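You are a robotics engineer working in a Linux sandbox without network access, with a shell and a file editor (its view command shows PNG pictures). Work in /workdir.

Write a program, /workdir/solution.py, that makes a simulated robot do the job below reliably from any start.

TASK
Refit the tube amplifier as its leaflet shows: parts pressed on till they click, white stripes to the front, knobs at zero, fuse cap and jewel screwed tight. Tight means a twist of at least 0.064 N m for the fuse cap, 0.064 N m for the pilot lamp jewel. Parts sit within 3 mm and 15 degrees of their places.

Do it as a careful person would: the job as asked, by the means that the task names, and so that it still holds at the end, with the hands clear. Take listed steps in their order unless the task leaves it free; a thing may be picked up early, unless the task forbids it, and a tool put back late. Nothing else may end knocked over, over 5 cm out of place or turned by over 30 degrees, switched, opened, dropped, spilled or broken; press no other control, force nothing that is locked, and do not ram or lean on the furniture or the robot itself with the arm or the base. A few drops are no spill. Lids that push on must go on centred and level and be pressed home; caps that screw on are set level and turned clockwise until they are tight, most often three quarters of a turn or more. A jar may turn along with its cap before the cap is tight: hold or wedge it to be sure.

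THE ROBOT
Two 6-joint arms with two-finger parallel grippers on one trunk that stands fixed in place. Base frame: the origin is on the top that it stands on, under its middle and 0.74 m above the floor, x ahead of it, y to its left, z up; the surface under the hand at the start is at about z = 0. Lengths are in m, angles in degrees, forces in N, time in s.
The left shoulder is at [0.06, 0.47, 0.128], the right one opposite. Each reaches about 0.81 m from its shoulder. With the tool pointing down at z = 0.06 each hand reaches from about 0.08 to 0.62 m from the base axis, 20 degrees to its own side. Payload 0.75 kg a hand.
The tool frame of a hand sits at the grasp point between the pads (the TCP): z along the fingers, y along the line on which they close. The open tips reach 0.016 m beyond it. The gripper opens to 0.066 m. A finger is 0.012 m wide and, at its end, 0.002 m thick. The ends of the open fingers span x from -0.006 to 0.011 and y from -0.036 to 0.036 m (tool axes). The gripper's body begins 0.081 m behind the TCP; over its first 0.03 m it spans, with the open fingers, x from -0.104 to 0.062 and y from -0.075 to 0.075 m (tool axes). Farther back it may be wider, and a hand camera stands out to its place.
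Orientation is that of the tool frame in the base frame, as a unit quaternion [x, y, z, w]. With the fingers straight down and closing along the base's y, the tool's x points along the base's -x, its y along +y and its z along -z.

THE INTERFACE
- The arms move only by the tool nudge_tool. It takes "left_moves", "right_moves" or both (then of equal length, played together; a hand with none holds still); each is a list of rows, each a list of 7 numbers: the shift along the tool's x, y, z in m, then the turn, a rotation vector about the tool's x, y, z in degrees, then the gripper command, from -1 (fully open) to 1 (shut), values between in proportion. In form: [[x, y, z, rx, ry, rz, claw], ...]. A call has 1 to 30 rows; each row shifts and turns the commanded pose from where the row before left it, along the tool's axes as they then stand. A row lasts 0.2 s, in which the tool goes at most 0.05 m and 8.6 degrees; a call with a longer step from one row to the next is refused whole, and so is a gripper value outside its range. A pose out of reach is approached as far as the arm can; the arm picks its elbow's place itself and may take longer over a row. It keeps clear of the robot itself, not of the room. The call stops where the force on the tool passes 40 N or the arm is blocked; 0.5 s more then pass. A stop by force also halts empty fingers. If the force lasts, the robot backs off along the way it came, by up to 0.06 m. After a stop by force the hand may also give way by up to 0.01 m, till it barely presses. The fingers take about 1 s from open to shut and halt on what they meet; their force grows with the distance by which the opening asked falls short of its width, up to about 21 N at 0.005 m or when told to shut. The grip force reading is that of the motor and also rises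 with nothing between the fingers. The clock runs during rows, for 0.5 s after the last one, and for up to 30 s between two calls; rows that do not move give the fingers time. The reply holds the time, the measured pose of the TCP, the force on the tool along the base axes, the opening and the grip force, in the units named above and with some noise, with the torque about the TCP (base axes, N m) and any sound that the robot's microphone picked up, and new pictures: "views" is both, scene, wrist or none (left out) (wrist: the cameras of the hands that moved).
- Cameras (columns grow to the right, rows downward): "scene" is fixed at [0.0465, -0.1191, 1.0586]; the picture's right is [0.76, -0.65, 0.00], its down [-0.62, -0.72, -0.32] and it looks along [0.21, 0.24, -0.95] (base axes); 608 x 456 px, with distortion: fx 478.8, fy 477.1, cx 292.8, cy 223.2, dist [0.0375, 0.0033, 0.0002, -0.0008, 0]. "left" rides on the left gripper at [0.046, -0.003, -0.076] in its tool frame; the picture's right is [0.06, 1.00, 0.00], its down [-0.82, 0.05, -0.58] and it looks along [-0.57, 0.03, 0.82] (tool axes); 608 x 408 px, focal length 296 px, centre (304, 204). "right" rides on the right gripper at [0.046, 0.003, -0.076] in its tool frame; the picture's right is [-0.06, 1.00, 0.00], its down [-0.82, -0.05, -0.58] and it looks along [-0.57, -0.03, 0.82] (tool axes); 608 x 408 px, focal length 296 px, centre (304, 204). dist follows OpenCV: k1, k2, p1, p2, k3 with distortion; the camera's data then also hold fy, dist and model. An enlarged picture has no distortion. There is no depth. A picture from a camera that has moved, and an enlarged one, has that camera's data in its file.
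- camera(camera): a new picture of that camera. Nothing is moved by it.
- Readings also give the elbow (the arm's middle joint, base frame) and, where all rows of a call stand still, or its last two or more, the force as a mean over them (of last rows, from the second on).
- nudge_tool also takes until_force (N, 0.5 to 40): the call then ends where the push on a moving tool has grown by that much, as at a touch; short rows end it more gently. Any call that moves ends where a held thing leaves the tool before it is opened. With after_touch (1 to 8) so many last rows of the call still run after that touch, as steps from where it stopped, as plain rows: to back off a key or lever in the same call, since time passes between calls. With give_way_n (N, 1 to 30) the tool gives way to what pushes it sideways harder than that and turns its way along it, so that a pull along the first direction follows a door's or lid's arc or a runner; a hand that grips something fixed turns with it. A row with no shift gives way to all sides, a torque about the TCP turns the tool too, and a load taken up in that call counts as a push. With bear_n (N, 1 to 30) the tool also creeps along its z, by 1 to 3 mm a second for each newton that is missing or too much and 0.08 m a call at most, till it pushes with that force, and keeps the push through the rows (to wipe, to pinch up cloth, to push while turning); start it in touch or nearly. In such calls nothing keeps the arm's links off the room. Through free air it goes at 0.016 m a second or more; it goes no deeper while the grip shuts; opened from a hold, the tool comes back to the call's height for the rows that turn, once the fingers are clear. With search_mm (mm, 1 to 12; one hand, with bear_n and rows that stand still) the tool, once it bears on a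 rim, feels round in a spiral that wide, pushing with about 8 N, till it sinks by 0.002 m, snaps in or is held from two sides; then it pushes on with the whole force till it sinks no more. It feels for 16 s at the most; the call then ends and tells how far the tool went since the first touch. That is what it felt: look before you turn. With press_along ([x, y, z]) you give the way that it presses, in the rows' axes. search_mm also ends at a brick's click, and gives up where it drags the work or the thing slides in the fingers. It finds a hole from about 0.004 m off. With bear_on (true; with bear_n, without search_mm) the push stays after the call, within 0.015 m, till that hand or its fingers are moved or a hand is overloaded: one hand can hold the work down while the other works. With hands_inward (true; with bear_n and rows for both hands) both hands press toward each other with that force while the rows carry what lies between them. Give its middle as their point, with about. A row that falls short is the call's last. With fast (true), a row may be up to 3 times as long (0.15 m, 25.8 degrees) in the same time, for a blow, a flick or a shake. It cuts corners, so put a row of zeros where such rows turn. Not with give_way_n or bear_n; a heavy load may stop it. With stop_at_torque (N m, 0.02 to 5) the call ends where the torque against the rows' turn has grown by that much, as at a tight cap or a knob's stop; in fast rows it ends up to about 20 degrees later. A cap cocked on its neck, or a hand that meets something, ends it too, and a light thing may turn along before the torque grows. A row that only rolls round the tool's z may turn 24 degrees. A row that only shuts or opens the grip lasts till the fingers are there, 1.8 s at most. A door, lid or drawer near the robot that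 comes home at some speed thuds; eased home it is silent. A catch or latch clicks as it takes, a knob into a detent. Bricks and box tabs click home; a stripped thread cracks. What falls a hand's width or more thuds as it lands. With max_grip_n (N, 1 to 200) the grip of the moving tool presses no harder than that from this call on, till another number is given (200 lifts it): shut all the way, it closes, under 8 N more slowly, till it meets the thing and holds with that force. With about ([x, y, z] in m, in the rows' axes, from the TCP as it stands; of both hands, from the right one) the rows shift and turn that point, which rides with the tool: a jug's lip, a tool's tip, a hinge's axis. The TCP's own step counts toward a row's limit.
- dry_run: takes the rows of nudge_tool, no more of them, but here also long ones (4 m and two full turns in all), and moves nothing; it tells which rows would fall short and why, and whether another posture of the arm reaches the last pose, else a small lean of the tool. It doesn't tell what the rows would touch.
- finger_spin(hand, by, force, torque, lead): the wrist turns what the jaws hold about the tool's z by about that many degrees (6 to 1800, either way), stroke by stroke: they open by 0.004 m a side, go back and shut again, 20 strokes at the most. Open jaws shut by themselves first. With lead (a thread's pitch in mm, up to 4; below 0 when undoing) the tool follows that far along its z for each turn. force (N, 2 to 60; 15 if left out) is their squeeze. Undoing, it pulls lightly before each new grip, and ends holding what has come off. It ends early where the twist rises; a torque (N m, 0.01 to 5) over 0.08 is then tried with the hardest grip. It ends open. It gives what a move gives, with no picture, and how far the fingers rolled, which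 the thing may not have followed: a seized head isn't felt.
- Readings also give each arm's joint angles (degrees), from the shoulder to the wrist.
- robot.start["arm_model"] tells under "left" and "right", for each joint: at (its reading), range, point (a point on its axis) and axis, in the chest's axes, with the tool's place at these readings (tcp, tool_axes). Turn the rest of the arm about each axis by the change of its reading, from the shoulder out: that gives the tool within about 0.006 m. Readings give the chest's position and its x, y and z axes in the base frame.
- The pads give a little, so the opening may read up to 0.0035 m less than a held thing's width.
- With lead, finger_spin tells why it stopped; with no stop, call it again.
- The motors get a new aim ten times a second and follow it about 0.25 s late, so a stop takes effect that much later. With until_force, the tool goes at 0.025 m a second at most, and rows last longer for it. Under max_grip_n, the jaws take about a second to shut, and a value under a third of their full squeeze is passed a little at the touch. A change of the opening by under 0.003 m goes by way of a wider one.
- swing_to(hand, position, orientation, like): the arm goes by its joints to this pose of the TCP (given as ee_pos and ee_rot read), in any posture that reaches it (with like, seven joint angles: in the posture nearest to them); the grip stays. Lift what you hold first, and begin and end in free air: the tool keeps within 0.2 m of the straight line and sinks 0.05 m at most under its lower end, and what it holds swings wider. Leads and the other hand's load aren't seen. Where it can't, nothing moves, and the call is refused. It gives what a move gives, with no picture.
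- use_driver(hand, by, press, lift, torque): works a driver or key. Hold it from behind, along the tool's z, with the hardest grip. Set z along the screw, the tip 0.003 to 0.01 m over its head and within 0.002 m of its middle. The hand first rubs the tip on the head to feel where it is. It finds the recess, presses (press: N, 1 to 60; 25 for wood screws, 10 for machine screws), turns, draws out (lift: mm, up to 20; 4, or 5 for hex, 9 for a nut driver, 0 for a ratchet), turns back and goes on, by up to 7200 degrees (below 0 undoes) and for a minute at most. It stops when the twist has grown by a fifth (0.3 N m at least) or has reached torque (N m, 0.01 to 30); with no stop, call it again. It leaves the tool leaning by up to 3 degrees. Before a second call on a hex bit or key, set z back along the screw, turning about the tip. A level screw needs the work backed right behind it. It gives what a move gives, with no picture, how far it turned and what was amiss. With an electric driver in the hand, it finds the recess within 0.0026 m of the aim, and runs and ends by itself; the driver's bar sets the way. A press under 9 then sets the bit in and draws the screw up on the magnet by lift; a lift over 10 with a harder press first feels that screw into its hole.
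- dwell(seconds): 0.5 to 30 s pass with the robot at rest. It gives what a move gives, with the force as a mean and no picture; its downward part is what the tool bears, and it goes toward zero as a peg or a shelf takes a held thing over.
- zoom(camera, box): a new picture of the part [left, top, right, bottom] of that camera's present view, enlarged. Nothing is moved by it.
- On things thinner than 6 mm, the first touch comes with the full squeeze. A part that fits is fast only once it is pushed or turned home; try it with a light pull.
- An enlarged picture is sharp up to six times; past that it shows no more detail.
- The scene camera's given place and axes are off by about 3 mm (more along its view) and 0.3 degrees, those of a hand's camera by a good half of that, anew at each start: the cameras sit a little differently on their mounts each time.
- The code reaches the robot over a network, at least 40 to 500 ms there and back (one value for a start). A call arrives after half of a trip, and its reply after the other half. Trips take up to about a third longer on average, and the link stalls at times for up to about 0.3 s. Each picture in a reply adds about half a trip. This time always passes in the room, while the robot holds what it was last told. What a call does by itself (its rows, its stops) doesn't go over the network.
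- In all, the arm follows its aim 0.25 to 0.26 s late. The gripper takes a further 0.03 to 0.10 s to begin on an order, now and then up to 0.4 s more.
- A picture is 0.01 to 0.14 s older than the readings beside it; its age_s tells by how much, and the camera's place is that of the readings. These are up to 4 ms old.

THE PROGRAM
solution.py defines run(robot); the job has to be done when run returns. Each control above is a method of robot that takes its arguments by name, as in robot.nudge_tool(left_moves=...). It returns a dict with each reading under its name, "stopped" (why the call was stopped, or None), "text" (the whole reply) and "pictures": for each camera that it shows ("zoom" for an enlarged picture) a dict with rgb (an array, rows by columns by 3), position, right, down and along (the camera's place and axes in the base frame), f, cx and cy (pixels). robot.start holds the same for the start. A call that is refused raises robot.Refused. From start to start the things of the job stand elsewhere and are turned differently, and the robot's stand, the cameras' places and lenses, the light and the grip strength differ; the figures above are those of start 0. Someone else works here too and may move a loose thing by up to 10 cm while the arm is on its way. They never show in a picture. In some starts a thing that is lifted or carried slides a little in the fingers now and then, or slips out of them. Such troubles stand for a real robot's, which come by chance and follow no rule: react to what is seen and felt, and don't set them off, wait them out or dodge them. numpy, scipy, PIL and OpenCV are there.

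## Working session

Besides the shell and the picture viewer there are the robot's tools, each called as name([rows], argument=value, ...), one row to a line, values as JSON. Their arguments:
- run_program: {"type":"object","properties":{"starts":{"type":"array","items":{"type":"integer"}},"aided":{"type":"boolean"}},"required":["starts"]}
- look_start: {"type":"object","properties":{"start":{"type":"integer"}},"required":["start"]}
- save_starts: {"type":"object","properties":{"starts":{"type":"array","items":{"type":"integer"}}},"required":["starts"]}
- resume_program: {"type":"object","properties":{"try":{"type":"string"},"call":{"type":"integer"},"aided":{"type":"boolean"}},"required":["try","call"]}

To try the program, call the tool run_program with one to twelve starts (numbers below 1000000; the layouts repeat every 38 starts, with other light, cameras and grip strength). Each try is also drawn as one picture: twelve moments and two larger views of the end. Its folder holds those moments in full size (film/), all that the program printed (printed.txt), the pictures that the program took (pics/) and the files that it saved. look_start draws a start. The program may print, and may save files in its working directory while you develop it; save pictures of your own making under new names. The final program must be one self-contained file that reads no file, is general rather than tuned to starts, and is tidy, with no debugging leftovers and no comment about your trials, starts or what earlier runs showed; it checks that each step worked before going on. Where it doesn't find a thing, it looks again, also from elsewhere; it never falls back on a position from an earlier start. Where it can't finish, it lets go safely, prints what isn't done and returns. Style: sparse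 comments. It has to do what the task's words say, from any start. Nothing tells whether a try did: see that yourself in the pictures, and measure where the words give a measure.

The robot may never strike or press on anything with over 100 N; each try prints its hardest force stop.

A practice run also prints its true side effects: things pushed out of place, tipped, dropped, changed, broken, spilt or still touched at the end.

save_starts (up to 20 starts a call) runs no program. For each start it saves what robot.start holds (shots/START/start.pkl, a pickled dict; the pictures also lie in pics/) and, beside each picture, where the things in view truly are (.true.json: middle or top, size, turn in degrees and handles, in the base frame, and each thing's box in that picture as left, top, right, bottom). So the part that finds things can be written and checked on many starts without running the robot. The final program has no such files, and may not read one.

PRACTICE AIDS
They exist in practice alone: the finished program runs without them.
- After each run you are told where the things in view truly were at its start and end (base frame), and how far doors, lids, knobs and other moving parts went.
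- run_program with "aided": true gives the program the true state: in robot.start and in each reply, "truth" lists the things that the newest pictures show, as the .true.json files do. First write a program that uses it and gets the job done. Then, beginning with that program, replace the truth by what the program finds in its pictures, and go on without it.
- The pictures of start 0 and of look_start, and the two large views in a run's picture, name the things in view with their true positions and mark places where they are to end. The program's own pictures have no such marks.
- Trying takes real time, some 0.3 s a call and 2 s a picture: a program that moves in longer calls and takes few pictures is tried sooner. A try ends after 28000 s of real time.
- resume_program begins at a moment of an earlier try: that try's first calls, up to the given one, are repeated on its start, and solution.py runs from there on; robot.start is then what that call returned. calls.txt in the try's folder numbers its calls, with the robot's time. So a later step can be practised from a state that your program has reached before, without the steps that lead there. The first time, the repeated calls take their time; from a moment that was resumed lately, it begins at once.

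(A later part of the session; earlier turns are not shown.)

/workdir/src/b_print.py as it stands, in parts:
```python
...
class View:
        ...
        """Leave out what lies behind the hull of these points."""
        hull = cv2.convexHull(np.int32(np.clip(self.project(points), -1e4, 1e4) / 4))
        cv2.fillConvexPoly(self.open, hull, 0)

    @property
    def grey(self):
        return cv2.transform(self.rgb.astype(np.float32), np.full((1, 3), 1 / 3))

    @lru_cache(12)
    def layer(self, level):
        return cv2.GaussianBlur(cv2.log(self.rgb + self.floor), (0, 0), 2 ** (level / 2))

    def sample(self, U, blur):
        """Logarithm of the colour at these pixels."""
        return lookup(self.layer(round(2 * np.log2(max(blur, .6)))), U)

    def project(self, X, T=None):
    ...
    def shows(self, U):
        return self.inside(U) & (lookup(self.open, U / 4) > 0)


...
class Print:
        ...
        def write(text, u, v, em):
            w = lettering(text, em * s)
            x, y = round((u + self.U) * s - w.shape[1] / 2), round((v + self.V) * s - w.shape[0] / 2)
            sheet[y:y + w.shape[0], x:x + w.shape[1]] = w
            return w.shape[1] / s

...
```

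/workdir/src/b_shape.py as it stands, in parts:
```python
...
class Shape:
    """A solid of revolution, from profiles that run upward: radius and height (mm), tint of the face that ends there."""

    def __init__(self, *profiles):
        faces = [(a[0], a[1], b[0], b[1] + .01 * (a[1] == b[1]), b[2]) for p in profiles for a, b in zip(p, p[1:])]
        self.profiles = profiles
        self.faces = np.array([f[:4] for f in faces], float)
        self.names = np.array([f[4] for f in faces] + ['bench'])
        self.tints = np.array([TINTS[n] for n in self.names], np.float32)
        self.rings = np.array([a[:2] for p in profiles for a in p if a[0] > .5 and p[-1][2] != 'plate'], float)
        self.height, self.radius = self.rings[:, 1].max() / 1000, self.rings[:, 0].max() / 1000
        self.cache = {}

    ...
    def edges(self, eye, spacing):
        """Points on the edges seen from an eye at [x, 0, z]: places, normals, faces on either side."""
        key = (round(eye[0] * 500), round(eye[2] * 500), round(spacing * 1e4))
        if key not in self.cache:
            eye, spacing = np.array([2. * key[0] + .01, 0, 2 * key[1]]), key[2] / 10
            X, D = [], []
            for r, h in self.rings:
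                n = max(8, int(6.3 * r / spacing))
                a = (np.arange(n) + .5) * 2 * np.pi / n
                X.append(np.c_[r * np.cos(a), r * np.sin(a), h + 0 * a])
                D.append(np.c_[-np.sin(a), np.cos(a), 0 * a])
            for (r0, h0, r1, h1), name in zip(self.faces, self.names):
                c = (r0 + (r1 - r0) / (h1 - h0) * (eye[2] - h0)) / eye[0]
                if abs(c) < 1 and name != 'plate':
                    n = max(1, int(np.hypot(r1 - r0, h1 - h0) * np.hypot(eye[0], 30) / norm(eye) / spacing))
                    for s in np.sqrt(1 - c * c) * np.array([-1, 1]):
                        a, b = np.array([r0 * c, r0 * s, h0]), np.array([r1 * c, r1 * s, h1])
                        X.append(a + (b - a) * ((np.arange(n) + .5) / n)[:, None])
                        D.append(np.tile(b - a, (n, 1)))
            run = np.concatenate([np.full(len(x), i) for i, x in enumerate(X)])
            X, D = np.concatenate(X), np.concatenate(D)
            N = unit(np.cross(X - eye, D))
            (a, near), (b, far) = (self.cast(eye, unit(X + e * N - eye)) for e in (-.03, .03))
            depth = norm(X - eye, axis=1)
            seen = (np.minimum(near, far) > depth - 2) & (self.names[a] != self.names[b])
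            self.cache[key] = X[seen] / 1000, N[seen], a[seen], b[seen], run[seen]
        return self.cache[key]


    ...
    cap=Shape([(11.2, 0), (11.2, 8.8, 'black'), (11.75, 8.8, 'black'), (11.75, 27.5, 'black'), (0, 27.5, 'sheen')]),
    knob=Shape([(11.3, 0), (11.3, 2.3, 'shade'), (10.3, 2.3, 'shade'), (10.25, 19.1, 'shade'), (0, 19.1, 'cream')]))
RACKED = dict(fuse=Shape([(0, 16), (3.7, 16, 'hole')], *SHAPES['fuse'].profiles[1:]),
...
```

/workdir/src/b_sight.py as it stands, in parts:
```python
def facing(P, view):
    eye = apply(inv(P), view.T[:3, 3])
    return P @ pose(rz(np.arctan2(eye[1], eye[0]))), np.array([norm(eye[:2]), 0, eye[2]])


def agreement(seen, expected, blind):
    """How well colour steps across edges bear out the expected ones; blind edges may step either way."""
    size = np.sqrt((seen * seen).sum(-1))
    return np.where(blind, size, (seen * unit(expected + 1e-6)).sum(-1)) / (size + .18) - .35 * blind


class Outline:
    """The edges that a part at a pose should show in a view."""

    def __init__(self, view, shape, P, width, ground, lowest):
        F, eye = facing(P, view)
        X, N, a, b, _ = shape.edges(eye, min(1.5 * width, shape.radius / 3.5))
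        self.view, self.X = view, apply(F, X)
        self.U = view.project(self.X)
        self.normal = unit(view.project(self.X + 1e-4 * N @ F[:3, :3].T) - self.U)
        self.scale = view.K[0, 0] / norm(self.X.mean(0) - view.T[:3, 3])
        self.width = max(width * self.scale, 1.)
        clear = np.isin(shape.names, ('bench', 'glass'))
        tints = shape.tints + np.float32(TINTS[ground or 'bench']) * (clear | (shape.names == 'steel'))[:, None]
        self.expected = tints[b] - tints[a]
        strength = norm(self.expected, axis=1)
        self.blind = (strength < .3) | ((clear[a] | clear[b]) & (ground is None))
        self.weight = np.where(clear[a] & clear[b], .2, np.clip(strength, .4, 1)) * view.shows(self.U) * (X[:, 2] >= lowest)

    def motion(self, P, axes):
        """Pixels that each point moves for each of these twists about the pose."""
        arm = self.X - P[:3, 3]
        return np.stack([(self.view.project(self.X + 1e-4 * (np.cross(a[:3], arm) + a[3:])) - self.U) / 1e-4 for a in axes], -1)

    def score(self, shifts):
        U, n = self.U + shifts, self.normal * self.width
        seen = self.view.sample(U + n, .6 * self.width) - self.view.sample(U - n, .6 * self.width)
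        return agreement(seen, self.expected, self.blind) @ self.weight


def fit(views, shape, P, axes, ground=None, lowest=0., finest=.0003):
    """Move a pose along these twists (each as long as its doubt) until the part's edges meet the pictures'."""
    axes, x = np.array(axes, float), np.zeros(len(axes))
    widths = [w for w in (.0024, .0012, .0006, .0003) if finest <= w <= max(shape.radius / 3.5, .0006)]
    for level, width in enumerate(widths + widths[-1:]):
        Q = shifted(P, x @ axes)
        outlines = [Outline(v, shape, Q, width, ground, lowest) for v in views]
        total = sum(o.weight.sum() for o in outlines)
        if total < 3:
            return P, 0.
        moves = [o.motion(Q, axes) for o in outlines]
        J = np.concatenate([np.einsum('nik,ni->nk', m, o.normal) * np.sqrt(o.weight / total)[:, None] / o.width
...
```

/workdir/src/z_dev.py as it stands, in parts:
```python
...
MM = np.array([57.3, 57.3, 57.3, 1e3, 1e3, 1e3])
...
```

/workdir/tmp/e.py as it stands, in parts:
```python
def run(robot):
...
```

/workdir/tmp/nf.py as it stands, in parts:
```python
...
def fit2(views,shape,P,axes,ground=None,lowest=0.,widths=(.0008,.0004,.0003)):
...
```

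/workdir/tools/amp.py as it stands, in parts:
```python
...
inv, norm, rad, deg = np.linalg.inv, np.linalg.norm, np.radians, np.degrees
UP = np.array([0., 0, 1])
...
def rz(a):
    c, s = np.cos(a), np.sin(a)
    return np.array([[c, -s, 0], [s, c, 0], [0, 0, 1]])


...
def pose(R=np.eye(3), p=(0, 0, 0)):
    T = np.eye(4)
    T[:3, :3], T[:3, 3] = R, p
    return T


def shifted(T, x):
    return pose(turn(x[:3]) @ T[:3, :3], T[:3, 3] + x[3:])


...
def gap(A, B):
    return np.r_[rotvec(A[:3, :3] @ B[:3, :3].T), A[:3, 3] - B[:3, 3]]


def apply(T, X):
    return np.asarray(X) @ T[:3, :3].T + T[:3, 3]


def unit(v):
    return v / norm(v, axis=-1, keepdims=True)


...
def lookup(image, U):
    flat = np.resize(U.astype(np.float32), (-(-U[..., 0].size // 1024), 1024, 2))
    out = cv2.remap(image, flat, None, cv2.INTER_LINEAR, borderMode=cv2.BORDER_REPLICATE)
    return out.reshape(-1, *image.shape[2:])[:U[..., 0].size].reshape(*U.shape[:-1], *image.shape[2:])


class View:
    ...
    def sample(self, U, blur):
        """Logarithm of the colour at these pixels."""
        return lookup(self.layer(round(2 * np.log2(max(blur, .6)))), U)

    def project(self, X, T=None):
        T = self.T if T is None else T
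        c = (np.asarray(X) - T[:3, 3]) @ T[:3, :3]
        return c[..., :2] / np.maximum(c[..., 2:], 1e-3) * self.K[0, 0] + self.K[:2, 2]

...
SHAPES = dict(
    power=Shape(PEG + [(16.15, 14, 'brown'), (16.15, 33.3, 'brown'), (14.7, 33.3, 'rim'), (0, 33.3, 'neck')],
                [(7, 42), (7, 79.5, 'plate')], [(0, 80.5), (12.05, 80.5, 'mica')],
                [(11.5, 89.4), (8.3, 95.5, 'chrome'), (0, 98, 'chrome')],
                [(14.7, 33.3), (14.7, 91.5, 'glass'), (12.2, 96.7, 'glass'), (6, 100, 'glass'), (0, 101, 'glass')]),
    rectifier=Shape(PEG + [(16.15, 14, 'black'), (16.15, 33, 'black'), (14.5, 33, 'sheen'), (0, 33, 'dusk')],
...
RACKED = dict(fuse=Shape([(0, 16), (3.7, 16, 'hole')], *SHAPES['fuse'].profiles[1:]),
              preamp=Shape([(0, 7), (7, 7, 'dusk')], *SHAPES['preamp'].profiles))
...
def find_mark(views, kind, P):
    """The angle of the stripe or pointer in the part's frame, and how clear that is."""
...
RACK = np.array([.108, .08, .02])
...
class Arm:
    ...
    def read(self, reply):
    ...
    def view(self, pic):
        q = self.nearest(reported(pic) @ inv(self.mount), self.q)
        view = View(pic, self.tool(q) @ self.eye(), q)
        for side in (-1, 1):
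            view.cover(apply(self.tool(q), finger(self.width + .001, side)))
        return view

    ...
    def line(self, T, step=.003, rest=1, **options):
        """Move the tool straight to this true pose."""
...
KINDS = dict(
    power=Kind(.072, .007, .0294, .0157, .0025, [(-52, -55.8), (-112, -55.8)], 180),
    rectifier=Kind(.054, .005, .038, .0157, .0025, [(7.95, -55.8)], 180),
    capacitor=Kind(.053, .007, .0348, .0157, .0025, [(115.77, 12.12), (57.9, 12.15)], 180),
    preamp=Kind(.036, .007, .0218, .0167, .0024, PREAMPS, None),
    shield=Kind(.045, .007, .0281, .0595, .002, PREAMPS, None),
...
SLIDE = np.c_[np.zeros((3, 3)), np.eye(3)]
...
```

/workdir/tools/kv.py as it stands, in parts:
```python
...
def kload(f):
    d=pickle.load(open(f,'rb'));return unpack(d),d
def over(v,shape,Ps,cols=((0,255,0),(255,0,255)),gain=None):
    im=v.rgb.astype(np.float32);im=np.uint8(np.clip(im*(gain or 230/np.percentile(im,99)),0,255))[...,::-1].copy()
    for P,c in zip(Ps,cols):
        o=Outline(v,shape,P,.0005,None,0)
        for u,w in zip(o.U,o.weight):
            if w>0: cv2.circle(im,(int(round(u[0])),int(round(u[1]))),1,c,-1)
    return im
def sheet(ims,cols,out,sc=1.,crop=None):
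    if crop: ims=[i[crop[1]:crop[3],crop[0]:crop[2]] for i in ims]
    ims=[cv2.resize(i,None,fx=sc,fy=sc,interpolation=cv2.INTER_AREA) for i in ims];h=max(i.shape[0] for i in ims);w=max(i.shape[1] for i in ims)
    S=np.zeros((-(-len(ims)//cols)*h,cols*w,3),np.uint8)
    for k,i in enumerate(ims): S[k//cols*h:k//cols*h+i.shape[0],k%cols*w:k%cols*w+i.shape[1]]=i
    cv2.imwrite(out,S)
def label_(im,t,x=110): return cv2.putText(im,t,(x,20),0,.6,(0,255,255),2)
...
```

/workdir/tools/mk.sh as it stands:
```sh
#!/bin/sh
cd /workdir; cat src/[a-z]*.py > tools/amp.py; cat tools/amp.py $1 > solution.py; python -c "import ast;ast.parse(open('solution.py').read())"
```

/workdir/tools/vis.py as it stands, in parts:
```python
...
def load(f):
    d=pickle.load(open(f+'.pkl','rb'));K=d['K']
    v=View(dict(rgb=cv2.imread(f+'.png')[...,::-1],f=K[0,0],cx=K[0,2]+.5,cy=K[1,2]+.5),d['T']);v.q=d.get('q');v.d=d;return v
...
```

View /workdir/tmp/a.png

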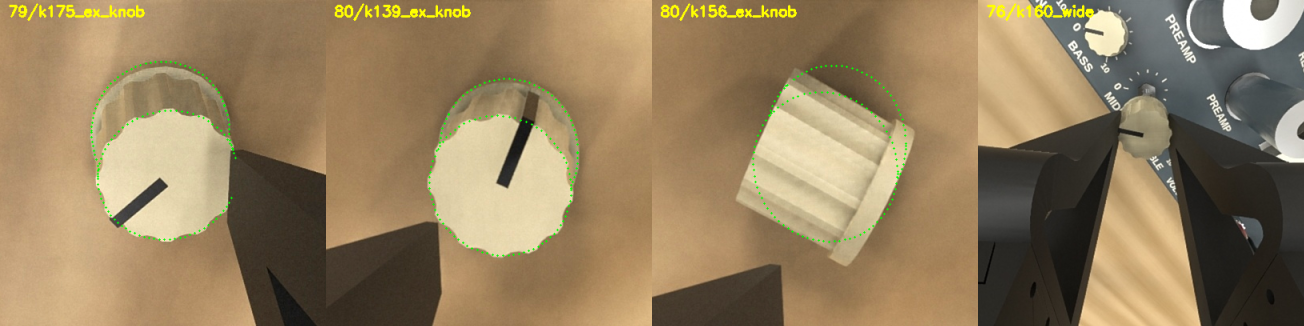

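```bash
cd /workdir; cat runs/027_start*/dev.txt runs/028*/dev.txt | grep '!!' | sed 's/t[0-9]* //; s/[0-9.-]\+/N/g' | cut -c1-220 | sort | uniq -c | sort -rn | head; cat tmp/e.py | head -50; cat runs/028*/dev.txt | cut -c1-150 | head -50
```

```text
    569   !!  stops so far: N, the hardest at N N
      8   !! stopped in row N (right hand): the torque grew by the amount asked; the commanded pose is now the measured one stopped in row N (right hand): the torque grew by the amount asked; the commanded pose is now the measur
      5   !! stopped in row N (left hand): the force on the tool passed its limit at N N (the readings are from after the stop); the commanded pose is now the measured one stops so far: N, the hardest at N N stopped in row N (le
      3   !!  heard: pop
      2   !! stopped in row N (left hand): the torque grew by the amount asked; the commanded pose is now the measured one stopped in row N (left hand): the torque grew by the amount asked; the commanded pose is now the measured
      2   !!  heard: thud
      1   !! stopped in row N (right hand): the force on the tool passed its limit at N N (the readings are from after the stop); the commanded pose is now the measured one stops so far: N, the hardest at N N stopped in row N (r
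      1   !!  heard: pop stops so far: N, the hardest at N N
def run(robot):
    c=Cell(robot);rng=np.random.default_rng(0);D=[]
    def rec(a,tag,q):
        aimed=a.nearest(a.aim,a.q);off=aimed-a.q+a.droop(a.q);D.append((tag,a.q.copy(),aimed,a.aim.copy()))
        log(tag,'t%.0f'%a.reply['t'],'off',deg(off).round(1),'miss',(gap(chain(a.sign,a.q)[0],chain(a.sign,q)[0])[3:]*1000).round(0),'q',deg(a.q).round(0))
    a=c.arms[0];c.arms[1].follow([AWAY]);a.follow([PARKED],rest=2);rec(a,'park',PARKED)
    for i,(x,y,z,yaw) in enumerate([(.35,.1,.22,0),(.4,.45,.22,0),(.35,.1,.22,-150),(.4,.45,.22,90),(.35,.1,.22,0),(.4,.45,.22,0),(.33,-.05,.2,-20),(.4,.45,.22,0),(.33,-.07,.25,-60),(.4,.45,.22,0),(.33,-.1,.25,60),(.4,.45,.22,0),(.35,.1,.22,0),(.4,.45,.22,0)]):
        T=pose(downward(rad(yaw)),[x,y,z]);p=a.column(T,z+.05)
        if p is None: log('none');continue
        a.follow(p[-1:]*2+p[::-1],rest=2);rec(a,'go %d'%i,p[0])
    pickle.dump(D,open('D.pkl','wb'))
park t5 off [ 0.8 -0.   0.1 -0.2 -0.3  0.7] miss [-1.  4. -0.] q [  9. -30. 110.   0.  85.   9.]
go 0 t10 off [-0.  -0.7 -0.4  0.   0.1  0.2] miss [-4. -3. -4.] q [53. 23. 60. -0. 97. 52.]
go 1 t15 off [ 0.2  0.2  0.5  0.1 -0.5  0. ] miss [ 1.  0. -0.] q [ 3. -3. 95.  0. 88.  3.]
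go 2 t21 off [-0.  -1.   0.3 -0.  -0.2 -0.1] miss [-3. -3. -2.] q [ 52.  23.  59.   0.  97. -98.]
go 3 t30 off [ 0.1  0.2 -0.1  0.1  0.1 -0. ] miss [ 1.  1. -4.] q [ 3. -3. 96. -0. 87. 94.]
go 4 t35 off [ 0.  -1.1  0.1  0.   0.1 -0.1] miss [-1. -3. -1.] q [52. 23. 59.  0. 97. 52.]
go 5 t40 off [-0.2  0.2  0.4  0.1 -0.2 -0.3] miss [ 1. -0.  0.] q [ 4. -3. 95. -0. 88.  4.]
go 6 t45 off [ 0.1 -0.9 -0.3  0.   0.2  0.1] miss [-1. -1.  1.] q [63. 44. 28.  0. 94. 43.]
go 7 t51 off [ 0.   0.2  0.3  0.   0.  -0.2] miss [ 1.  1. -0.] q [ 3. -3. 96. -0. 88.  3.]
go 8 t56 off [-0.1 -1.1  2.8 -0.  -1.3 -0.1] miss [-3. -3. -2.] q [64. 47. 15.  0. 94.  4.]
go 9 t62 off [-0.1  0.5  0.2  0.1 -0.3 -0.2] miss [-7.  2. -8.] q [ 3. -4. 98. -0. 87.  3.]
go 10 t68 off [-0.   2.  -2.9 -0.1  1.7  0.1] miss [-3. -1. -3.] q [ 65.  41.  30.   0.  77. 125.]
go 11 t74 off [-0.1  0.3  0.3  0.  -0.1 -0.3] miss [5. 1. 8.] q [ 3. -3. 93. -0. 89.  3.]
go 12 t79 off [-0.1 -1.   0.1  0.1  0.  -0. ] miss [-1. -2. -5.] q [52. 24. 59.  0. 97. 52.]
go 13 t83 off [-0.1  0.3  0.1  0.1 -0.  -0.3] miss [ 1.  2. -3.] q [ 3. -3. 96. -0. 88.  3.]
```

```bash
cd /workdir; cat > tmp/v1.py <<'E'
from nf import *
acc=[]
for f in sorted(glob.glob('runs/027_*/k*_ex_knob.pkl')):
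    v,d=kload(f);k='knob'
    G,s=fit2([v],SHAPES[k],d['P'],SLIDE*[[.001],[.001],[.0015]])
    m,c=find_mark([v],k,G);G=G@pose(rz(m))
    if c<.8: continue
    a=rad(np.arange(-180,180,.3));r=np.linspace(12,8,120)[:,None]
    X=np.stack(np.broadcast_arrays(r*np.cos(a),r*np.sin(a),19.1),-1)/1000
    im=v.sample(v.project(apply(G,X)),.7).mean(-1)
    g=np.abs(cv2.Sobel(im,-1,0,1));acc.append(g/(g.max(0)+.05))
print(len(acc));A=np.mean(acc,0);cv2.imwrite('tmp/a.png',np.uint8(np.vstack([A/A.max()]+[a for a in acc[:3]])*255))
n=14;P=1200/n
F=np.mean([lookup(A.astype(np.float32),np.stack(np.meshgrid(np.arange(24)*P/24+(600+k*P)%1200,np.arange(120.)),-1)) for k in range(-6,6)],0)
print(np.linspace(12,8,120)[F.argmax(0)])
E
python tmp/v1.py
```

```text
30
[10.35 10.39 10.39 10.35 10.39 10.42 10.39 10.39 10.32 10.32 10.29 10.25 10.25  9.78  9.75  9.78  9.78  9.78  9.78  9.71 10.39 10.39 10.35 10.35]
```

View /workdir/tmp/a.png

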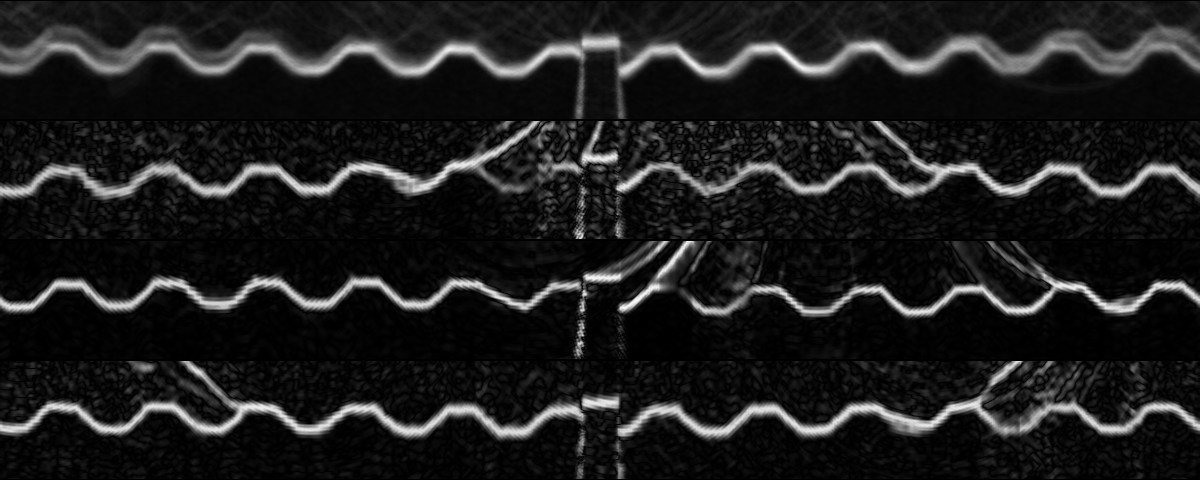

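```bash
cd /workdir; python - <<'E'
import json,glob
seen={}
for f in glob.glob('shots/0/pics/*.true.json')+glob.glob('shots/15/pics/*.true.json')+glob.glob('shots/3/pics/*.true.json'):
    d=json.load(open(f));d=d if isinstance(d,list) else d.get('things',d)
    for t in d: seen.setdefault(t['name'],{k:v for k,v in t.items() if k not in('box','name')})
for k,v in seen.items(): print(k,str(v)[:230])
E
cat tools/surv.py tmp/t.py | head -60
```

```text
cartridge fuse {'centre': [0.267, 0.302, 0.02], 'size': [0.006, 0.006, 0.032], 'yaw': 87.0, 'tilt': 0, 'foot_top_z': [0.004, 0.036]}
power tube {'centre': [0.433, 0.4, 0.057], 'size': [0.032, 0.032, 0.101], 'yaw': -73.0, 'tilt': 0, 'foot_top_z': [0.006, 0.107]}
rectifier tube {'centre': [0.429, 0.294, 0.052], 'size': [0.038, 0.038, 0.092], 'yaw': -43.0, 'tilt': 0, 'foot_top_z': [0.006, 0.098]}
filter capacitor {'centre': [0.155, 0.165, 0.038], 'size': [0.035, 0.035, 0.076], 'yaw': -108.0, 'tilt': 0, 'foot_top_z': [0.0, 0.076]}
preamp tube {'centre': [0.377, 0.35, 0.042], 'size': [0.022, 0.022, 0.057], 'yaw': -93.0, 'tilt': 0, 'foot_top_z': [0.013, 0.07]}
tube shield {'centre': [0.211, -0.086, 0.032], 'size': [0.029, 0.028, 0.063], 'yaw': 23.0, 'tilt': 0, 'foot_top_z': [0.0, 0.063]}
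amplifier knob {'centre': [0.259, -0.134, 0.01], 'size': [0.021, 0.021, 0.019], 'yaw': -146.0, 'tilt': 0, 'foot_top_z': [0.0, 0.019]}
import sys,glob; sys.path.insert(0,'/workdir/tools')
from vis import *
from layouts import things
def survey(s,run='*'):
    f=sorted(glob.glob(f'/workdir/runs/{run}_start{s}/survey.pkl'))[-1];d=pickle.load(open(f,'rb'));V=[]
    for x in d['views']:
        K=x['K'];v=View(dict(rgb=cv2.imdecode(x['rgb'],1),f=K[0,0],cx=K[0,2]+.5,cy=K[1,2]+.5),x['T'],x['q']);v.side,v.tag=x['side'],x['tag'];V.append(v)
    d['views']=V;d['dir']=f.rsplit('/',1)[0];return d
def ortho(v,z=0,s=1.,xr=(0,720),yr=(-450,620)):
    xs=np.arange(xr[1],xr[0],-1/s);ys=np.arange(yr[1],yr[0],-1/s)
    X=np.stack(np.broadcast_arrays(xs[:,None]/1000,ys[None]/1000,z),-1);U=v.project(X).astype(np.float32)
    return cv2.remap(v.rgb,U[...,0],U[...,1],cv2.INTER_LINEAR),v.inside(U)
def mosaic(V,**k):
    out=None
    for v in V:
        im,m=ortho(v,**k)
        if out is None: out=np.zeros_like(im)
        out[m]=im[m]
    return out
SUR=[38,39,40,41,42,43,44,45,46,47,48,49,1,13,16,23]
PRINT=Print()
def prepared(s,run='*'):
    d=survey(s,run);V=d['views'];C=d['chassis']
    for v in V:
        if v.side!='scene':
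            k=0 if v.side=='left' else 1;H=v.T@inv(shifted(d['mounts'][k],d['errors'][k][6:12]))
            for sd in(-1,1): v.cover(apply(H,finger(.066,sd)))
    deck=[v for v in V if v.tag=='deck'][0];f=PRINT.locate(deck,inv(C)@deck.T,doubt=[.006,.004]) or PRINT.locate(deck,inv(C)@deck.T,True,doubt=[.006,.004])
    d['ok']=f is not None
    if f:
        D=C@f[0]@inv(deck.T);d['D']=gap(C@f[0],deck.T)
        for v in V:
            if v.side=='scene': v.T=D@v.T
    for v in V:
        if v.side=='scene':
            for sg in(-1,1):
                for X in arm_hulls(sg,rad([-50,-45,105,0,85,0])): v.cover(X)
    for sd in('left','right','scene'):
        W=[v for v in V if v.side==sd];h=bench_hue(W)
        for v in W: v.wood=h
    return d
KIND={'tube shield':'shield','filter capacitor':'capacitor','amplifier knob':'knob','pilot bulb':'bulb','fuse cap':'cap','pilot lamp jewel':'jewel','cartridge fuse':'fuse','power tube':'power','rectifier tube':'rectifier','preamp tube':'preamp'}
def truth(s,kind): return [np.array(t['centre']) for t in things(s%38) if KIND.get(t['name'])==kind]
import sys; sys.path.insert(0,'/workdir/tools')
from surv import *
o=[]
for s in map(int,sys.argv[1:]):
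    t0=time.time();d=prepared(s);V=[v for v in d['views'] if v.side!='scene' or d['ok']]
    b=Bench();b.chassis=d['chassis'];b.take_stock(V);pickle.dump((b.chassis,b.rack,b.clutter,[p.__dict__|dict(shape=None,spec=None) for p in b.parts],d['errors']),open('tmp/bench%d.pkl'%s,'wb'))
    txt='%d n=%d minscore '%(s,len(b.parts))+' '.join('%.2f'%min([p.score for p in b.loose(k)]+[9]) for k in('capacitor','shield','knob','jewel','cap','bulb'))+' marks'
    for p in b.parts:
        if p.kind in MARKS:
            T=[t for t in things(s%38) if KIND.get(t['name'])==p.kind and norm(np.array(t['centre'][:2])-p.pose[:2,3])<.02]
            if T: txt+=' %s%.0f(%.1f)'%(p.kind[0],deg(wrap(p.mark+np.arctan2(p.pose[1,0],p.pose[0,0])-rad(T[0]['yaw']-90))),p.clear)
    print(txt,'%.0fs'%(time.time()-t0));o.append(cv2.applyColorMap(np.uint8(np.sqrt(b.relief().layers[...,0].clip(0,.3)/.3)*255),cv2.COLORMAP_JET))
tile(o,4,'tmp/a%s.png'%sys.argv[1],sc=.55)
```

```bash
cd /workdir; cp -r src src_027; python - <<'E'
import re
s=open('src/b_shape.py').read()
s=s.replace('''    def __init__(self, *profiles):
        faces''','''    def __init__(self, *profiles, lines=()):
        faces''').replace("        self.profiles = profiles\n","        self.profiles, self.lines = profiles, lines\n")
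s=s.replace('''            run = np.concatenate([np.full(len(x), i) for i, x in enumerate(X)])
''','').replace("a[seen], b[seen], run[seen]","a[seen], b[seen]")
s=s.replace('''PEG = [''','''FLUTES = [(r * np.cos(rad(7.5 * k)), r * np.sin(rad(7.5 * k))) for k, r in enumerate([9.65, 9.65, 10.5, 10.5] * 12)][1:]
POINTER = [(10.6, -.95), (.5, -.95), (.5, .95), (10.6, .95), (10.6, -.95)]
PEG = [''')
s=s.replace("knob=Shape([(11.3, 0), (11.3, 2.3, 'shade'), (10.3, 2.3, 'shade'), (10.25, 19.1, 'shade'), (0, 19.1, 'cream')]))",
"""knob=Shape([(11.5, 0), (11.5, 3, 'shade'), (10.3, 4.4, 'cream'), (10.25, 19.1, 'shade'), (0, 19.1, 'cream')], lines=(FLUTES, POINTER)))""")
open('src/b_shape.py','w').write(s)
s=open('src/b_print.py').read()
s=s.replace('''    def sample(self, U, blur):''','''    @lru_cache(8)
    def crests(self, level, spread):
        """Edges of any contrast, as vectors of twice their angle."""
        sigma, add = 2 ** (level / 2), np.ones((1, 3))
        gx, gy = (cv2.Sobel(self.layer(level), -1, i, 1 - i, scale=sigma / 3.2) for i in (1, 0))
        xx, yy, xy = (cv2.transform(a * b, add) for a, b in ((gx, gx), (gy, gy), (gx, gy)))
        field = np.dstack([xx - yy, 2 * xy]) / (cv2.dilate(xx + yy, np.ones((2 * round(1.5 * sigma) + 1,) * 2)) + .0012)[..., None]
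        return cv2.GaussianBlur(field, (0, 0), spread) * np.float32(np.hypot(1, spread / (.7 * sigma)))

    def sample(self, U, blur):''').replace("@lru_cache(12)","@lru_cache(8)")
open('src/b_print.py','w').write(s)
s=open('src/b_sight.py').read()
i,j=s.index('def agreement'),s.index('MARKS =')
s=s[:i]+'''class Outline:
    """The edges that a part at a pose should show in a close view."""
    WIDTHS = .0012, .0008, .0004, .0003, .0003

    def __init__(self, view, shape, P, width, lowest):
        F, eye = facing(P, view)
        X, N, a, b = shape.edges(eye, min(1.5 * width, shape.radius / 3.5))
        clear = np.isin(shape.names, ('bench', 'glass'))
        self.step = shape.tints[b] - shape.tints[a]
        weight = np.where(clear[a] & clear[b], .2, np.clip(norm(self.step, axis=1), .4, 1)) * (X[:, 2] >= lowest)
        self.X, N, self.weight = self.details(shape, P, eye, X[:, 2], apply(F, X), N @ F[:3, :3].T, weight)
        self.view, self.U = view, view.project(self.X)
        self.normal = unit(view.project(self.X + 1e-4 * N) - self.U)
        self.scale = view.K[0, 0] / norm(self.X.mean(0) - view.T[:3, 3])
        self.width = max(width * self.scale, 1.)
        self.weight *= view.shows(self.U)

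    def details(self, shape, P, eye, heights, X, N, weight):
        weight = np.where(weight > 0, np.maximum(weight, .6), 0)
        if not shape.lines or eye[2] < 2 * shape.height:
            return X, N, weight
        ends = np.array([(a, b) for line in shape.lines for a, b in zip(line, line[1:])]) / 1000
        ends = apply(P, np.dstack([ends, np.full(ends.shape[:2], shape.height)]))
        ends = np.repeat(ends, 1 + (norm(ends[:, 1] - ends[:, 0], axis=1) / .0015).astype(int), 0)
        along = ends[:, 1] - ends[:, 0]
        on_top, low = ends[:, 0] + along * (.2 + np.arange(len(ends)) * .37 % .6)[:, None], heights < .0035
        normals = unit(np.cross(on_top - apply(P, eye[2] * UP), along))
        return np.r_[X[low], on_top], np.r_[N[low], normals], np.r_[weight[low], np.ones(len(ends))]

    def motion(self, P, axes):
        """Pixels that each point moves for each of these twists about the pose."""
        arm = self.X - P[:3, 3]
        return np.stack([(self.view.project(self.X + 1e-4 * (np.cross(a[:3], arm) + a[3:])) - self.U) / 1e-4 for a in axes], -1)

    def score(self, shifts):
        field = self.view.crests(round(2 * np.log2(max(.00015 * self.scale, .9))), round(self.width) / 2)
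        seen, (x, y) = lookup(field, self.U + shifts), self.normal.T
        return np.minimum(seen[..., 0] * (x * x - y * y) + seen[..., 1] * (2 * x * y), 1) @ self.weight


class Silhouette(Outline):
    """The steps in colour that a part on the bench should show in a distant view."""
    WIDTHS = .0024, .0012, .0006, .0006

    def details(self, shape, P, eye, heights, X, N, weight):
        return X, N, weight

    def score(self, shifts):
        U, n = self.U + shifts, self.normal * self.width
        seen = self.view.sample(U + n, .6 * self.width) - self.view.sample(U - n, .6 * self.width)
        size, blind = np.sqrt((seen * seen).sum(-1)), norm(self.step, axis=1) < .3
        return (np.where(blind, size, (seen * unit(self.step + 1e-6)).sum(-1)) / (size + .18) - .35 * blind) @ self.weight


def fit(views, shape, P, axes, lowest=0., Edges=Outline):
    """Move a pose along these twists (each as long as its doubt) until the part's edges meet the pictures'."""
    axes, x, rng = np.array(axes, float), np.zeros(len(axes)), np.random.default_rng(0)
    widths = [w for w in Edges.WIDTHS if w <= max(shape.radius / 3.5, .0008)]
    for level, width in enumerate(widths):
        Q, last = shifted(P, x @ axes), level == len(widths) - 1
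        outlines = [Edges(v, shape, Q, width, lowest) for v in views]
        total = sum(o.weight.sum() for o in outlines)
        if total < 3:
            return P, 0.
        moves = [o.motion(Q, axes) for o in outlines]
        J = np.concatenate([np.einsum('nik,ni->nk', m, o.normal) * np.sqrt(o.weight / total)[:, None] / o.width
                            for m, o in zip(moves, outlines)])
        values, basis = np.linalg.eigh(J.T @ J)
        step = np.minimum((.2 if last else .5) / np.sqrt(np.abs(values) + 1e-9), .6)
        count = int(min(np.prod(3.5 / step if level == 0 else step * 0 + 6), 4000 if level == 0 else 1200))
        draws = rng.normal(size=(count, len(x))) * (.85 if level == 0 else 1.4 * step) * (np.arange(count) > 0)[:, None] @ basis.T
        score = np.concatenate([sum(o.score((d @ m.reshape(-1, len(x)).T).reshape(len(d), -1, 2)) for m, o in zip(moves, outlines))
                                for d in np.array_split(draws, count // 500 + 1)]) / total
        rank = score - .012 * ((draws + x) ** 2).sum(1)
        near = np.exp((rank - rank.max()) / .008)
        x = x + (near @ draws / near.sum() if level > 1 else draws[rank.argmax()])
    return shifted(P, x @ axes), float(score[rank.argmax()])


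'''+s[j:]
open('src/b_sight.py','w').write(s)
E
sed -i 's/Outline(v,shape,P,.0005,None,0)/Outline(v,shape,P,.0005,0)/' tools/kv.py
sh tools/mk.sh
cat > tmp/nf.py <<'E'
import sys; sys.path.insert(0,'/workdir/tools')
from kv import *
def pairs(run='027'):
    for dd in sorted(glob.glob(f'/workdir/runs/{run}_*')):
        F=sorted(glob.glob(dd+'/k*'));fresh=False
        for a,b in zip(F,F[1:]):
            if '_ex_' in a: fresh=True
            if fresh and '_held_' in a:
                fresh=False
                if '_held_' in b: yield a,b
def about(axis,point,angle): return angle*np.r_[axis,np.cross(point,axis)]
def held_axes(kind,G):
    c=G[:3,2]*KINDS[kind].hold
    ax=list(SLIDE*[[.0015],[.0007],[.002]])+[about([0,1,0],c,.04),about([1,0,0],c,.04 if SHAPES[kind].height<.035 else .012)]
    if kind=='knob': ax.append(about(G[:3,2],c,.03))
    return ax
if __name__=='__main__':
    R={};t0=time.time();ims=[]
    for a,b in pairs():
        o=[]
        for f in(a,b):
            v,d=kload(f);k=d['kind'];v.open[:]=1;G=d['P0']
            if k=='knob':
                m,c=find_mark([v],k,G)
                if c<.5: break
                G=G@pose(rz(m))
            P,s=fit([v],SHAPES[k],G,held_axes(k,G));o.append(np.r_[(gap(P,G)*MM)[[0,1,3,4,5]],s])
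        else: R.setdefault(k,[]).append(o)
        if k in sys.argv[1:]: ims.append(label_(over(v,SHAPES[k],[P]),f.split('start')[1][:7]+' %.2f'%s,140))
    for k,o in R.items():
        o=np.array(o);print('%-10s n%d'%(k,len(o)),'mean',o.mean((0,1)),'sd',o.std((0,1)),'diff',np.abs(o[:,0]-o[:,1]).mean(0)[:5],'maxdx %.1f'%np.abs(o[:,0,2]-o[:,1,2]).max())
    print(time.time()-t0)
    if ims: sheet(ims[:12],4,'tmp/a.png',1,crop=(130,0,480,340))
E
python tmp/nf.py knob
```

```text
power      n8 mean [-0.38  0.06  0.47  0.73 -0.74  0.58] sd [0.38 0.16 0.24 0.46 0.35 0.03] diff [0.02 0.02 0.02 0.03 0.08] maxdx 0.1
rectifier  n3 mean [ 0.05  0.13  0.45  0.21 -0.51  0.5 ] sd [0.15 0.11 0.04 0.25 0.19 0.03] diff [0.05 0.12 0.04 0.03 0.16] maxdx 0.1
capacitor  n7 mean [-0.27  0.1  -0.15  0.54  0.12  0.71] sd [0.61 0.21 0.51 0.34 0.58 0.11] diff [0.06 0.09 0.15 0.08 0.1 ] maxdx 0.4
preamp     n12 mean [ 0.11 -0.43  0.1   0.18 -1.26  0.56] sd [0.34 1.08 0.92 0.25 0.3  0.05] diff [0.08 0.71 0.53 0.05 0.13] maxdx 4.3
shield     n11 mean [-0.05 -0.15  0.62  0.05 -0.99  0.74] sd [0.19 0.34 1.04 0.4  1.24 0.06] diff [0.03 0.03 0.04 0.03 0.04] maxdx 0.1
bulb       n4 mean [ 0.09 -0.07  0.09  0.18 -0.31  0.72] sd [0.31 0.26 0.72 0.24 0.23 0.06] diff [0.11 0.18 0.08 0.04 0.14] maxdx 0.2
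fuse       n3 mean [-0.19 -0.13 -0.65  0.3   0.14  0.56] sd [0.3  0.57 0.39 0.13 0.59 0.04] diff [0.07 0.55 0.31 0.04 0.36] maxdx 0.6
jewel      n3 mean [-0.33 -0.24 -0.58 -0.25 -1.07  0.56] sd [0.19 0.5  0.37 0.4  1.5  0.02] diff [0.12 0.25 0.08 0.02 0.09] maxdx 0.1
cap        n2 mean [-1.11 -0.19 -0.21  0.32 -1.22  0.41] sd [1.04 0.45 1.41 0.34 0.76 0.01] diff [0.28 0.21 0.1  0.06 0.17] maxdx 0.1
knob       n18 mean [ 0.17 -0.25  0.03 -0.03 -0.74  0.56] sd [1.05 0.84 0.91 0.49 0.63 0.11] diff [0.31 0.25 0.12 0.05 0.37] maxdx 0.7
8.496524333953857
```

```bash
cd /workdir; cat > tmp/v1.py <<'E'
from nf import *
R={};ims=[]
for f in sorted(glob.glob('runs/027_*/k*_ex_*.pkl')):
    v,d=kload(f);k=d['kind'];P0=d['P0'];hole=P0[2,3]>.003
    sh,low=(RACKED.get(k,SHAPES[k]),RACK[2]-P0[2,3]-.001) if hole else (SHAPES[k],0)
    ax=SLIDE*[[.004],[.004],[.002]]
    if k=='knob':
        G,s=fit([v],Shape(*sh.profiles),P0,ax,low);m,c=find_mark([v],k,G)
        P,s=fit([v],sh,G@pose(rz(m)),list(SLIDE*[[.001],[.001],[.002]])+[about(UP,UP,.03)],low)
    else: P,s=fit([v],sh,P0,ax,low)
    e=(P-d['P'])[:3,3]*1e3;R.setdefault(k,[]).append((s,*e,(P-P0)[2,3]*1e3))
    if s<.42 or norm(e[:2])>1.5: ims.append(label_(over(v,sh,[P]),f.split('start')[1][:7]+' %.2f'%s,140))
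for k,o in R.items():
    o=np.array(o);print(k,np.sort(o[:,0]),'dz',np.median(o[:,4]).round(1),o[:,4].std().round(1))
print(len(ims));sheet(ims[:20],5,'tmp/a.png',.75,crop=(130,30,480,380))
E
python tmp/v1.py
```

```text
power [0.56 0.57 0.58 0.59 0.62 0.62 0.63 0.63] dz 0.2 1.0
rectifier [0.56 0.62 0.63 0.65] dz 1.0 0.5
capacitor [0.6  0.6  0.62 0.68 0.71 0.71 0.78 0.79 0.8 ] dz 0.3 0.8
preamp [0.68 0.7  0.71 0.71 0.72 0.72 0.74 0.76 0.76 0.76 0.79 0.8 ] dz 0.7 0.5
shield [0.59 0.74 0.77 0.78 0.8  0.81 0.82 0.82 0.83 0.85 0.85 0.85 0.85 0.85 0.86 0.86 0.87 0.89 0.9  0.91 0.94] dz 1.3 0.8
bulb [0.73 0.74 0.77 0.79 0.8 ] dz 0.0 0.8
fuse [0.5  0.63 0.66 0.66 0.71 0.72] dz 0.5 0.4
jewel [0.57 0.59 0.6  0.61 0.63 0.66] dz 0.6 1.8
cap [0.04 0.16 0.22 0.44 0.48 0.48 0.48 0.49 0.49 0.51] dz 0.4 1.7
knob [0.   0.19 0.21 0.63 0.67 0.68 0.68 0.71 0.72 0.72 0.73 0.73 0.74 0.74 0.75 0.76 0.76 0.77 0.77 0.77 0.78 0.79 0.8  0.8  0.8  0.81 0.82 0.83 0.83 0.83 0.84 0.84 0.9 ] dz 0.9 1.0
9
```

View /workdir/tmp/a.png

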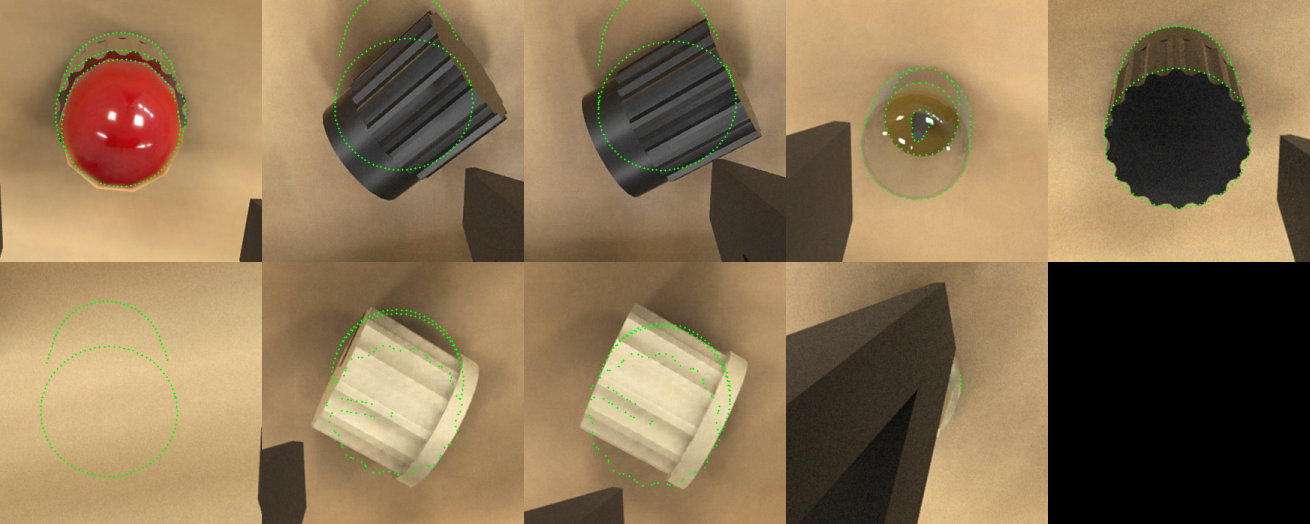

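```bash
cd /workdir; awk '/===== jewel/,/===== knob/' runs/027_start80/dev.txt | grep -v 'pnp\|stops so' | cut -c1-130 | head -40; grep -h 'set down' runs/027*/dev.txt | awk '{printf "%s ",$4}'; grep -h -B1 -A1 'shield short' runs/027*/dev.txt | grep -v '!!' | cut -c1-80 | head -24
```

```text
===== jewel 0 right cost 12.3 pitch 16 [ 0.54 -0.12  0.  ] stage t 2834
examine jewel [ 1.39 -0.46 -2.72] score 0.44
grip jewel w 21.3 [ 0.11  0.11 -0.01  0.07 -0.15 -0.1 ]
refit [ 0.    0.    0.    0.85 -0.96 -0.11] score 0.36
set down short 7.9
===== jewel 0 right cost 6.8 pitch 0 [0.16 0.02 0.  ]  t 2892
examine jewel [-1.42  2.42  0.44] score 0.34
grip jewel w 21.3 [-0.09  0.62 -0.26 -0.67 -0.41 -1.21]
refit [ 0.    0.    0.   -0.03 -0.58 -1.39] score 0.25
hover [ 0.06  0.35 -0.03 -0.45  0.32 29.76]
hover [ 0.29 -0.33  0.06  0.55 -0.13 21.27]
hover [ 0.1  -0.07  0.23 -0.4  -0.29 11.01]
neck depth 3.4
roll range 10.0 25.0
stroke 10 True [-0.53  1.33  6.53] w 21.6 0.01 
stroke 45 True [0.   0.91 5.79] w 22.4 0.04 
stroke 79 True [-0.08  1.16  6.21] w 23.5 0.0 
stroke 114 True [-3.76  2.2   7.15] w 21.9 0.08 
stroke 149 True [-1.61  1.41  6.85] w 22.4 0.04 
stroke 183 True [-5.29  3.15  7.41] w 21.1 0.07 
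stroke 218 True [-0.88  1.13  7.42] w 21.9 0.04 
stroke 253 True [1.18 0.65 6.46] w 23.2 0.04 
stroke 287 True [0.38 0.83 5.64] w 23.2 0.04 
stroke 322 True [0.79 0.86 5.28] w 21.9 0.06 
stroke 357 True [0.62 0.62 4.98] w 22.4 0.02 
stroke 391 True [0.41 0.69 5.08] w 23.5 -0.01 
stroke 426 True [0.03 1.03 5.55] w 23.0 0.03 
stroke 460 True [0.3  0.86 5.14] w 21.9 0.01 
stroke 494 True [0.26 0.77 4.99] w 22.4 0.01 
stroke 529 True [0.09 1.14 5.04] w 23.5 0.01 
stroke 564 True [0.25 1.15 5.05] w 23.0 -0.01 
stroke 598 True [0.31 0.99 4.94] w 21.9 0.01 
stroke 633 True [0.04 0.89 4.69] w 22.7 0.01 
stroke 667 True [-0.63  1.23  4.58] w 23.5 0.02 
stroke 702 True [-0.65  1.53  4.68] w 22.4 0.02 
stroke 737 True [-0.3   1.07  4.76] w 21.9 0.01 
stroke 772 True [0.51 0.85 4.76] w 22.7 0.03 
stroke 806 True [-0.03  1.02  4.77] w 23.5 0.05 
stroke 841 True [-0.37  1.3   4.67] w 22.4 0.02 
stroke 875 True [-0.22  1.08  4.54] w 21.9 0.0 
4.3 4.4 3.0 3.0 4.5 -0.7 7.5 0.8 3.4 2.0 4.2 4.6 4.5 3.8 4.3 3.5 4.5 7.2 7.6 3.1 2.5 -2.4 -2.3 0.2 2.0 2.4 5.1 3.7 3.4 8.9 8.2 4.6 7.9 5.3 -0.1 10.9 hover [-0.18 -0.05  0.17 -0.11 -0.38 18.16]
shield short 1.6 
press 0 -0.5 
--
hover [ 0.07  0.03  0.56 -0.14  0.42 21.22]
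shield short 1.1 
press 0 0.1 
--
hover [ 0.23 -0.15 -0.48  0.03 -0.14 18.55]
shield short 0.1 
press 0 -0.4 
--
hover [-0.33 -0.03  0.06 -0.09 -0.58 21.25]
shield short -0.1 
press 0 -0.1 
--
hover [ 0.08 -0.04 -0.21 -0.04 -0.2  19.32]
shield short 1.5 
press 0 -0.4 
--
hover [ 0.2   0.26 -0.33  0.33 -0.02 17.86]
shield short -0.0 
press 0 -0.5 
--
```

```bash
cd /workdir; awk '/===== cap /,/===== knob/' runs/027_start80/dev.txt | grep -v 'pnp\|stops so' | cut -c1-130 | head -12; awk '/===== cap /,/===== knob/' runs/027_start78/dev.txt | grep -v 'pnp\|stops so' | cut -c1-130 | head -40; sed -n 1,12p runs/027_start80/printed.txt | cut -c1-200
```

```text
===== cap 0 right cost 8.1 pitch 8 [ 0.29 -0.26  0.  ] stage t 3143
examine cap [ 2.84  5.08 -0.62] score 0.59
examine cap [0.04 0.15 0.05] score 0.65
grip cap w 21.3 [ 0.35  0.12 -0.14 -0.23  0.47 -0.36]
refit [ 0.    0.    0.    2.4  -0.97  0.02] score 0.47
set down short 5.3
===== cap 0 right cost 3.7 pitch 0 [0.16 0.01 0.  ]  t 3178
examine cap [-0.92 -0.23 -1.38] score 0.25
TROUBLE the cap is not where it was seen
SURVEY k136 34 views; missing ['rectifier', 'preamp', 'shield', 'fuse'] scores [0.7  0.69 0.68 0.67 0.65 0.56]
===== cap 0 right cost 3.7 pitch 0 [0.16 0.01 0.  ]  t 3262
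examine cap [6.3  2.35 0.5 ] score 0.01
===== cap 0 right cost 8.1 pitch 8 [ 0.29 -0.26  0.  ] stage t 2135
examine cap [-1.62  1.19 -0.57] score 0.60
grip cap w 22.6 [-0.24  0.01  0.17 -0.33  0.3   0.5 ]
refit [ 0.    0.    0.   -1.18 -0.06  0.58] score 0.49
set down short 3.8
===== cap 0 right cost 3.7 pitch 0 [ 0.16 -0.    0.  ]  t 2175
examine cap [ 1.43 -0.09 -0.38] score 0.53
grip cap w 21.1 [-0.22 -0.37  0.47  0.56 -0.79 -0.69]
refit [ 0.    0.    0.   -1.66  0.08 -1.15] score 0.16
hover [-0.64  0.14  0.14 -0.21 -0.3  35.5 ]
hover [ 0.09  0.13  0.09 -0.02  0.1  22.25]
neck depth 4.2
roll range 50.0 5.0
stroke 50 True [-0.49  0.19 14.36] w 21.8 0.0 
stroke 105 True [-1.23  0.58 16.24] w 21.8 0.0 
stroke 159 True [-2.12  0.84 16.67] w 22.2 0.0 
stroke 214 True [-0.35  0.12 13.89] w 23.4 0.04 
stroke 268 True [-0.87  0.13 13.01] w 23.4 0.05 
stroke 322 True [-0.56 -0.12 12.54] w 22.6 0.06 
stroke 377 True [-0.55  0.28 12.57] w 21.8 0.04 
stroke 431 True [-1.38  0.55 12.22] w 21.8 0.02 
stroke 486 True [-1.76  0.46 12.01] w 22.6 0.03 
stroke 540 True [-1.18  0.24 12.1 ] w 23.4 0.06 
stroke 595 True [-1.2   0.15 11.62] w 23.4 0.02 
stroke 649 True [-0.62  0.04 11.54] w 22.2 0.05 
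stroke 704 True [-1.74  0.3  11.63] w 21.8 0.01 
stroke 758 True [-0.97  0.28 11.89] w 22.6 0.03 
stroke 813 True [-0.42  0.04 11.31] w 23.4 0.05 
stroke 867 True [-1.53  0.23 11.41] w 23.4 0.05 
stroke 922 True [-1.15 -0.07 11.28] w 22.2 0.01 
stroke 977 True [-1.1   0.11 11.26] w 21.8 0.04 
stroke 1031 True [-1.55  0.28 11.34] w 21.8 0.02 
stroke 1086 True [-2.25  0.54 11.18] w 22.2 0.01 
  !! t2368 stopped in row 7 (right hand): the torque grew by the amount asked; the commanded pose is now the measured one stopped 
stroke 1127 False [-1.12  0.06 11.5 ] w 21.8 -0.1 
  !! t2376 stopped in row 9 (right hand): the torque grew by the amount asked; the commanded pose is now the measured one stopped 
tighten 8.2 False 0.04 
check cap [-0.45 -0.26 -0.42] score 0.09  
===== knob 0 left cost 3.1 pitch 8 [ 0.14 -0.14  0.  ]  t 1638
not done: rectifier 0
not done: preamp 1
not done: preamp 2
not done: shield 2
not done: fuse 0
not done: cap 0
not done: knob 0
```

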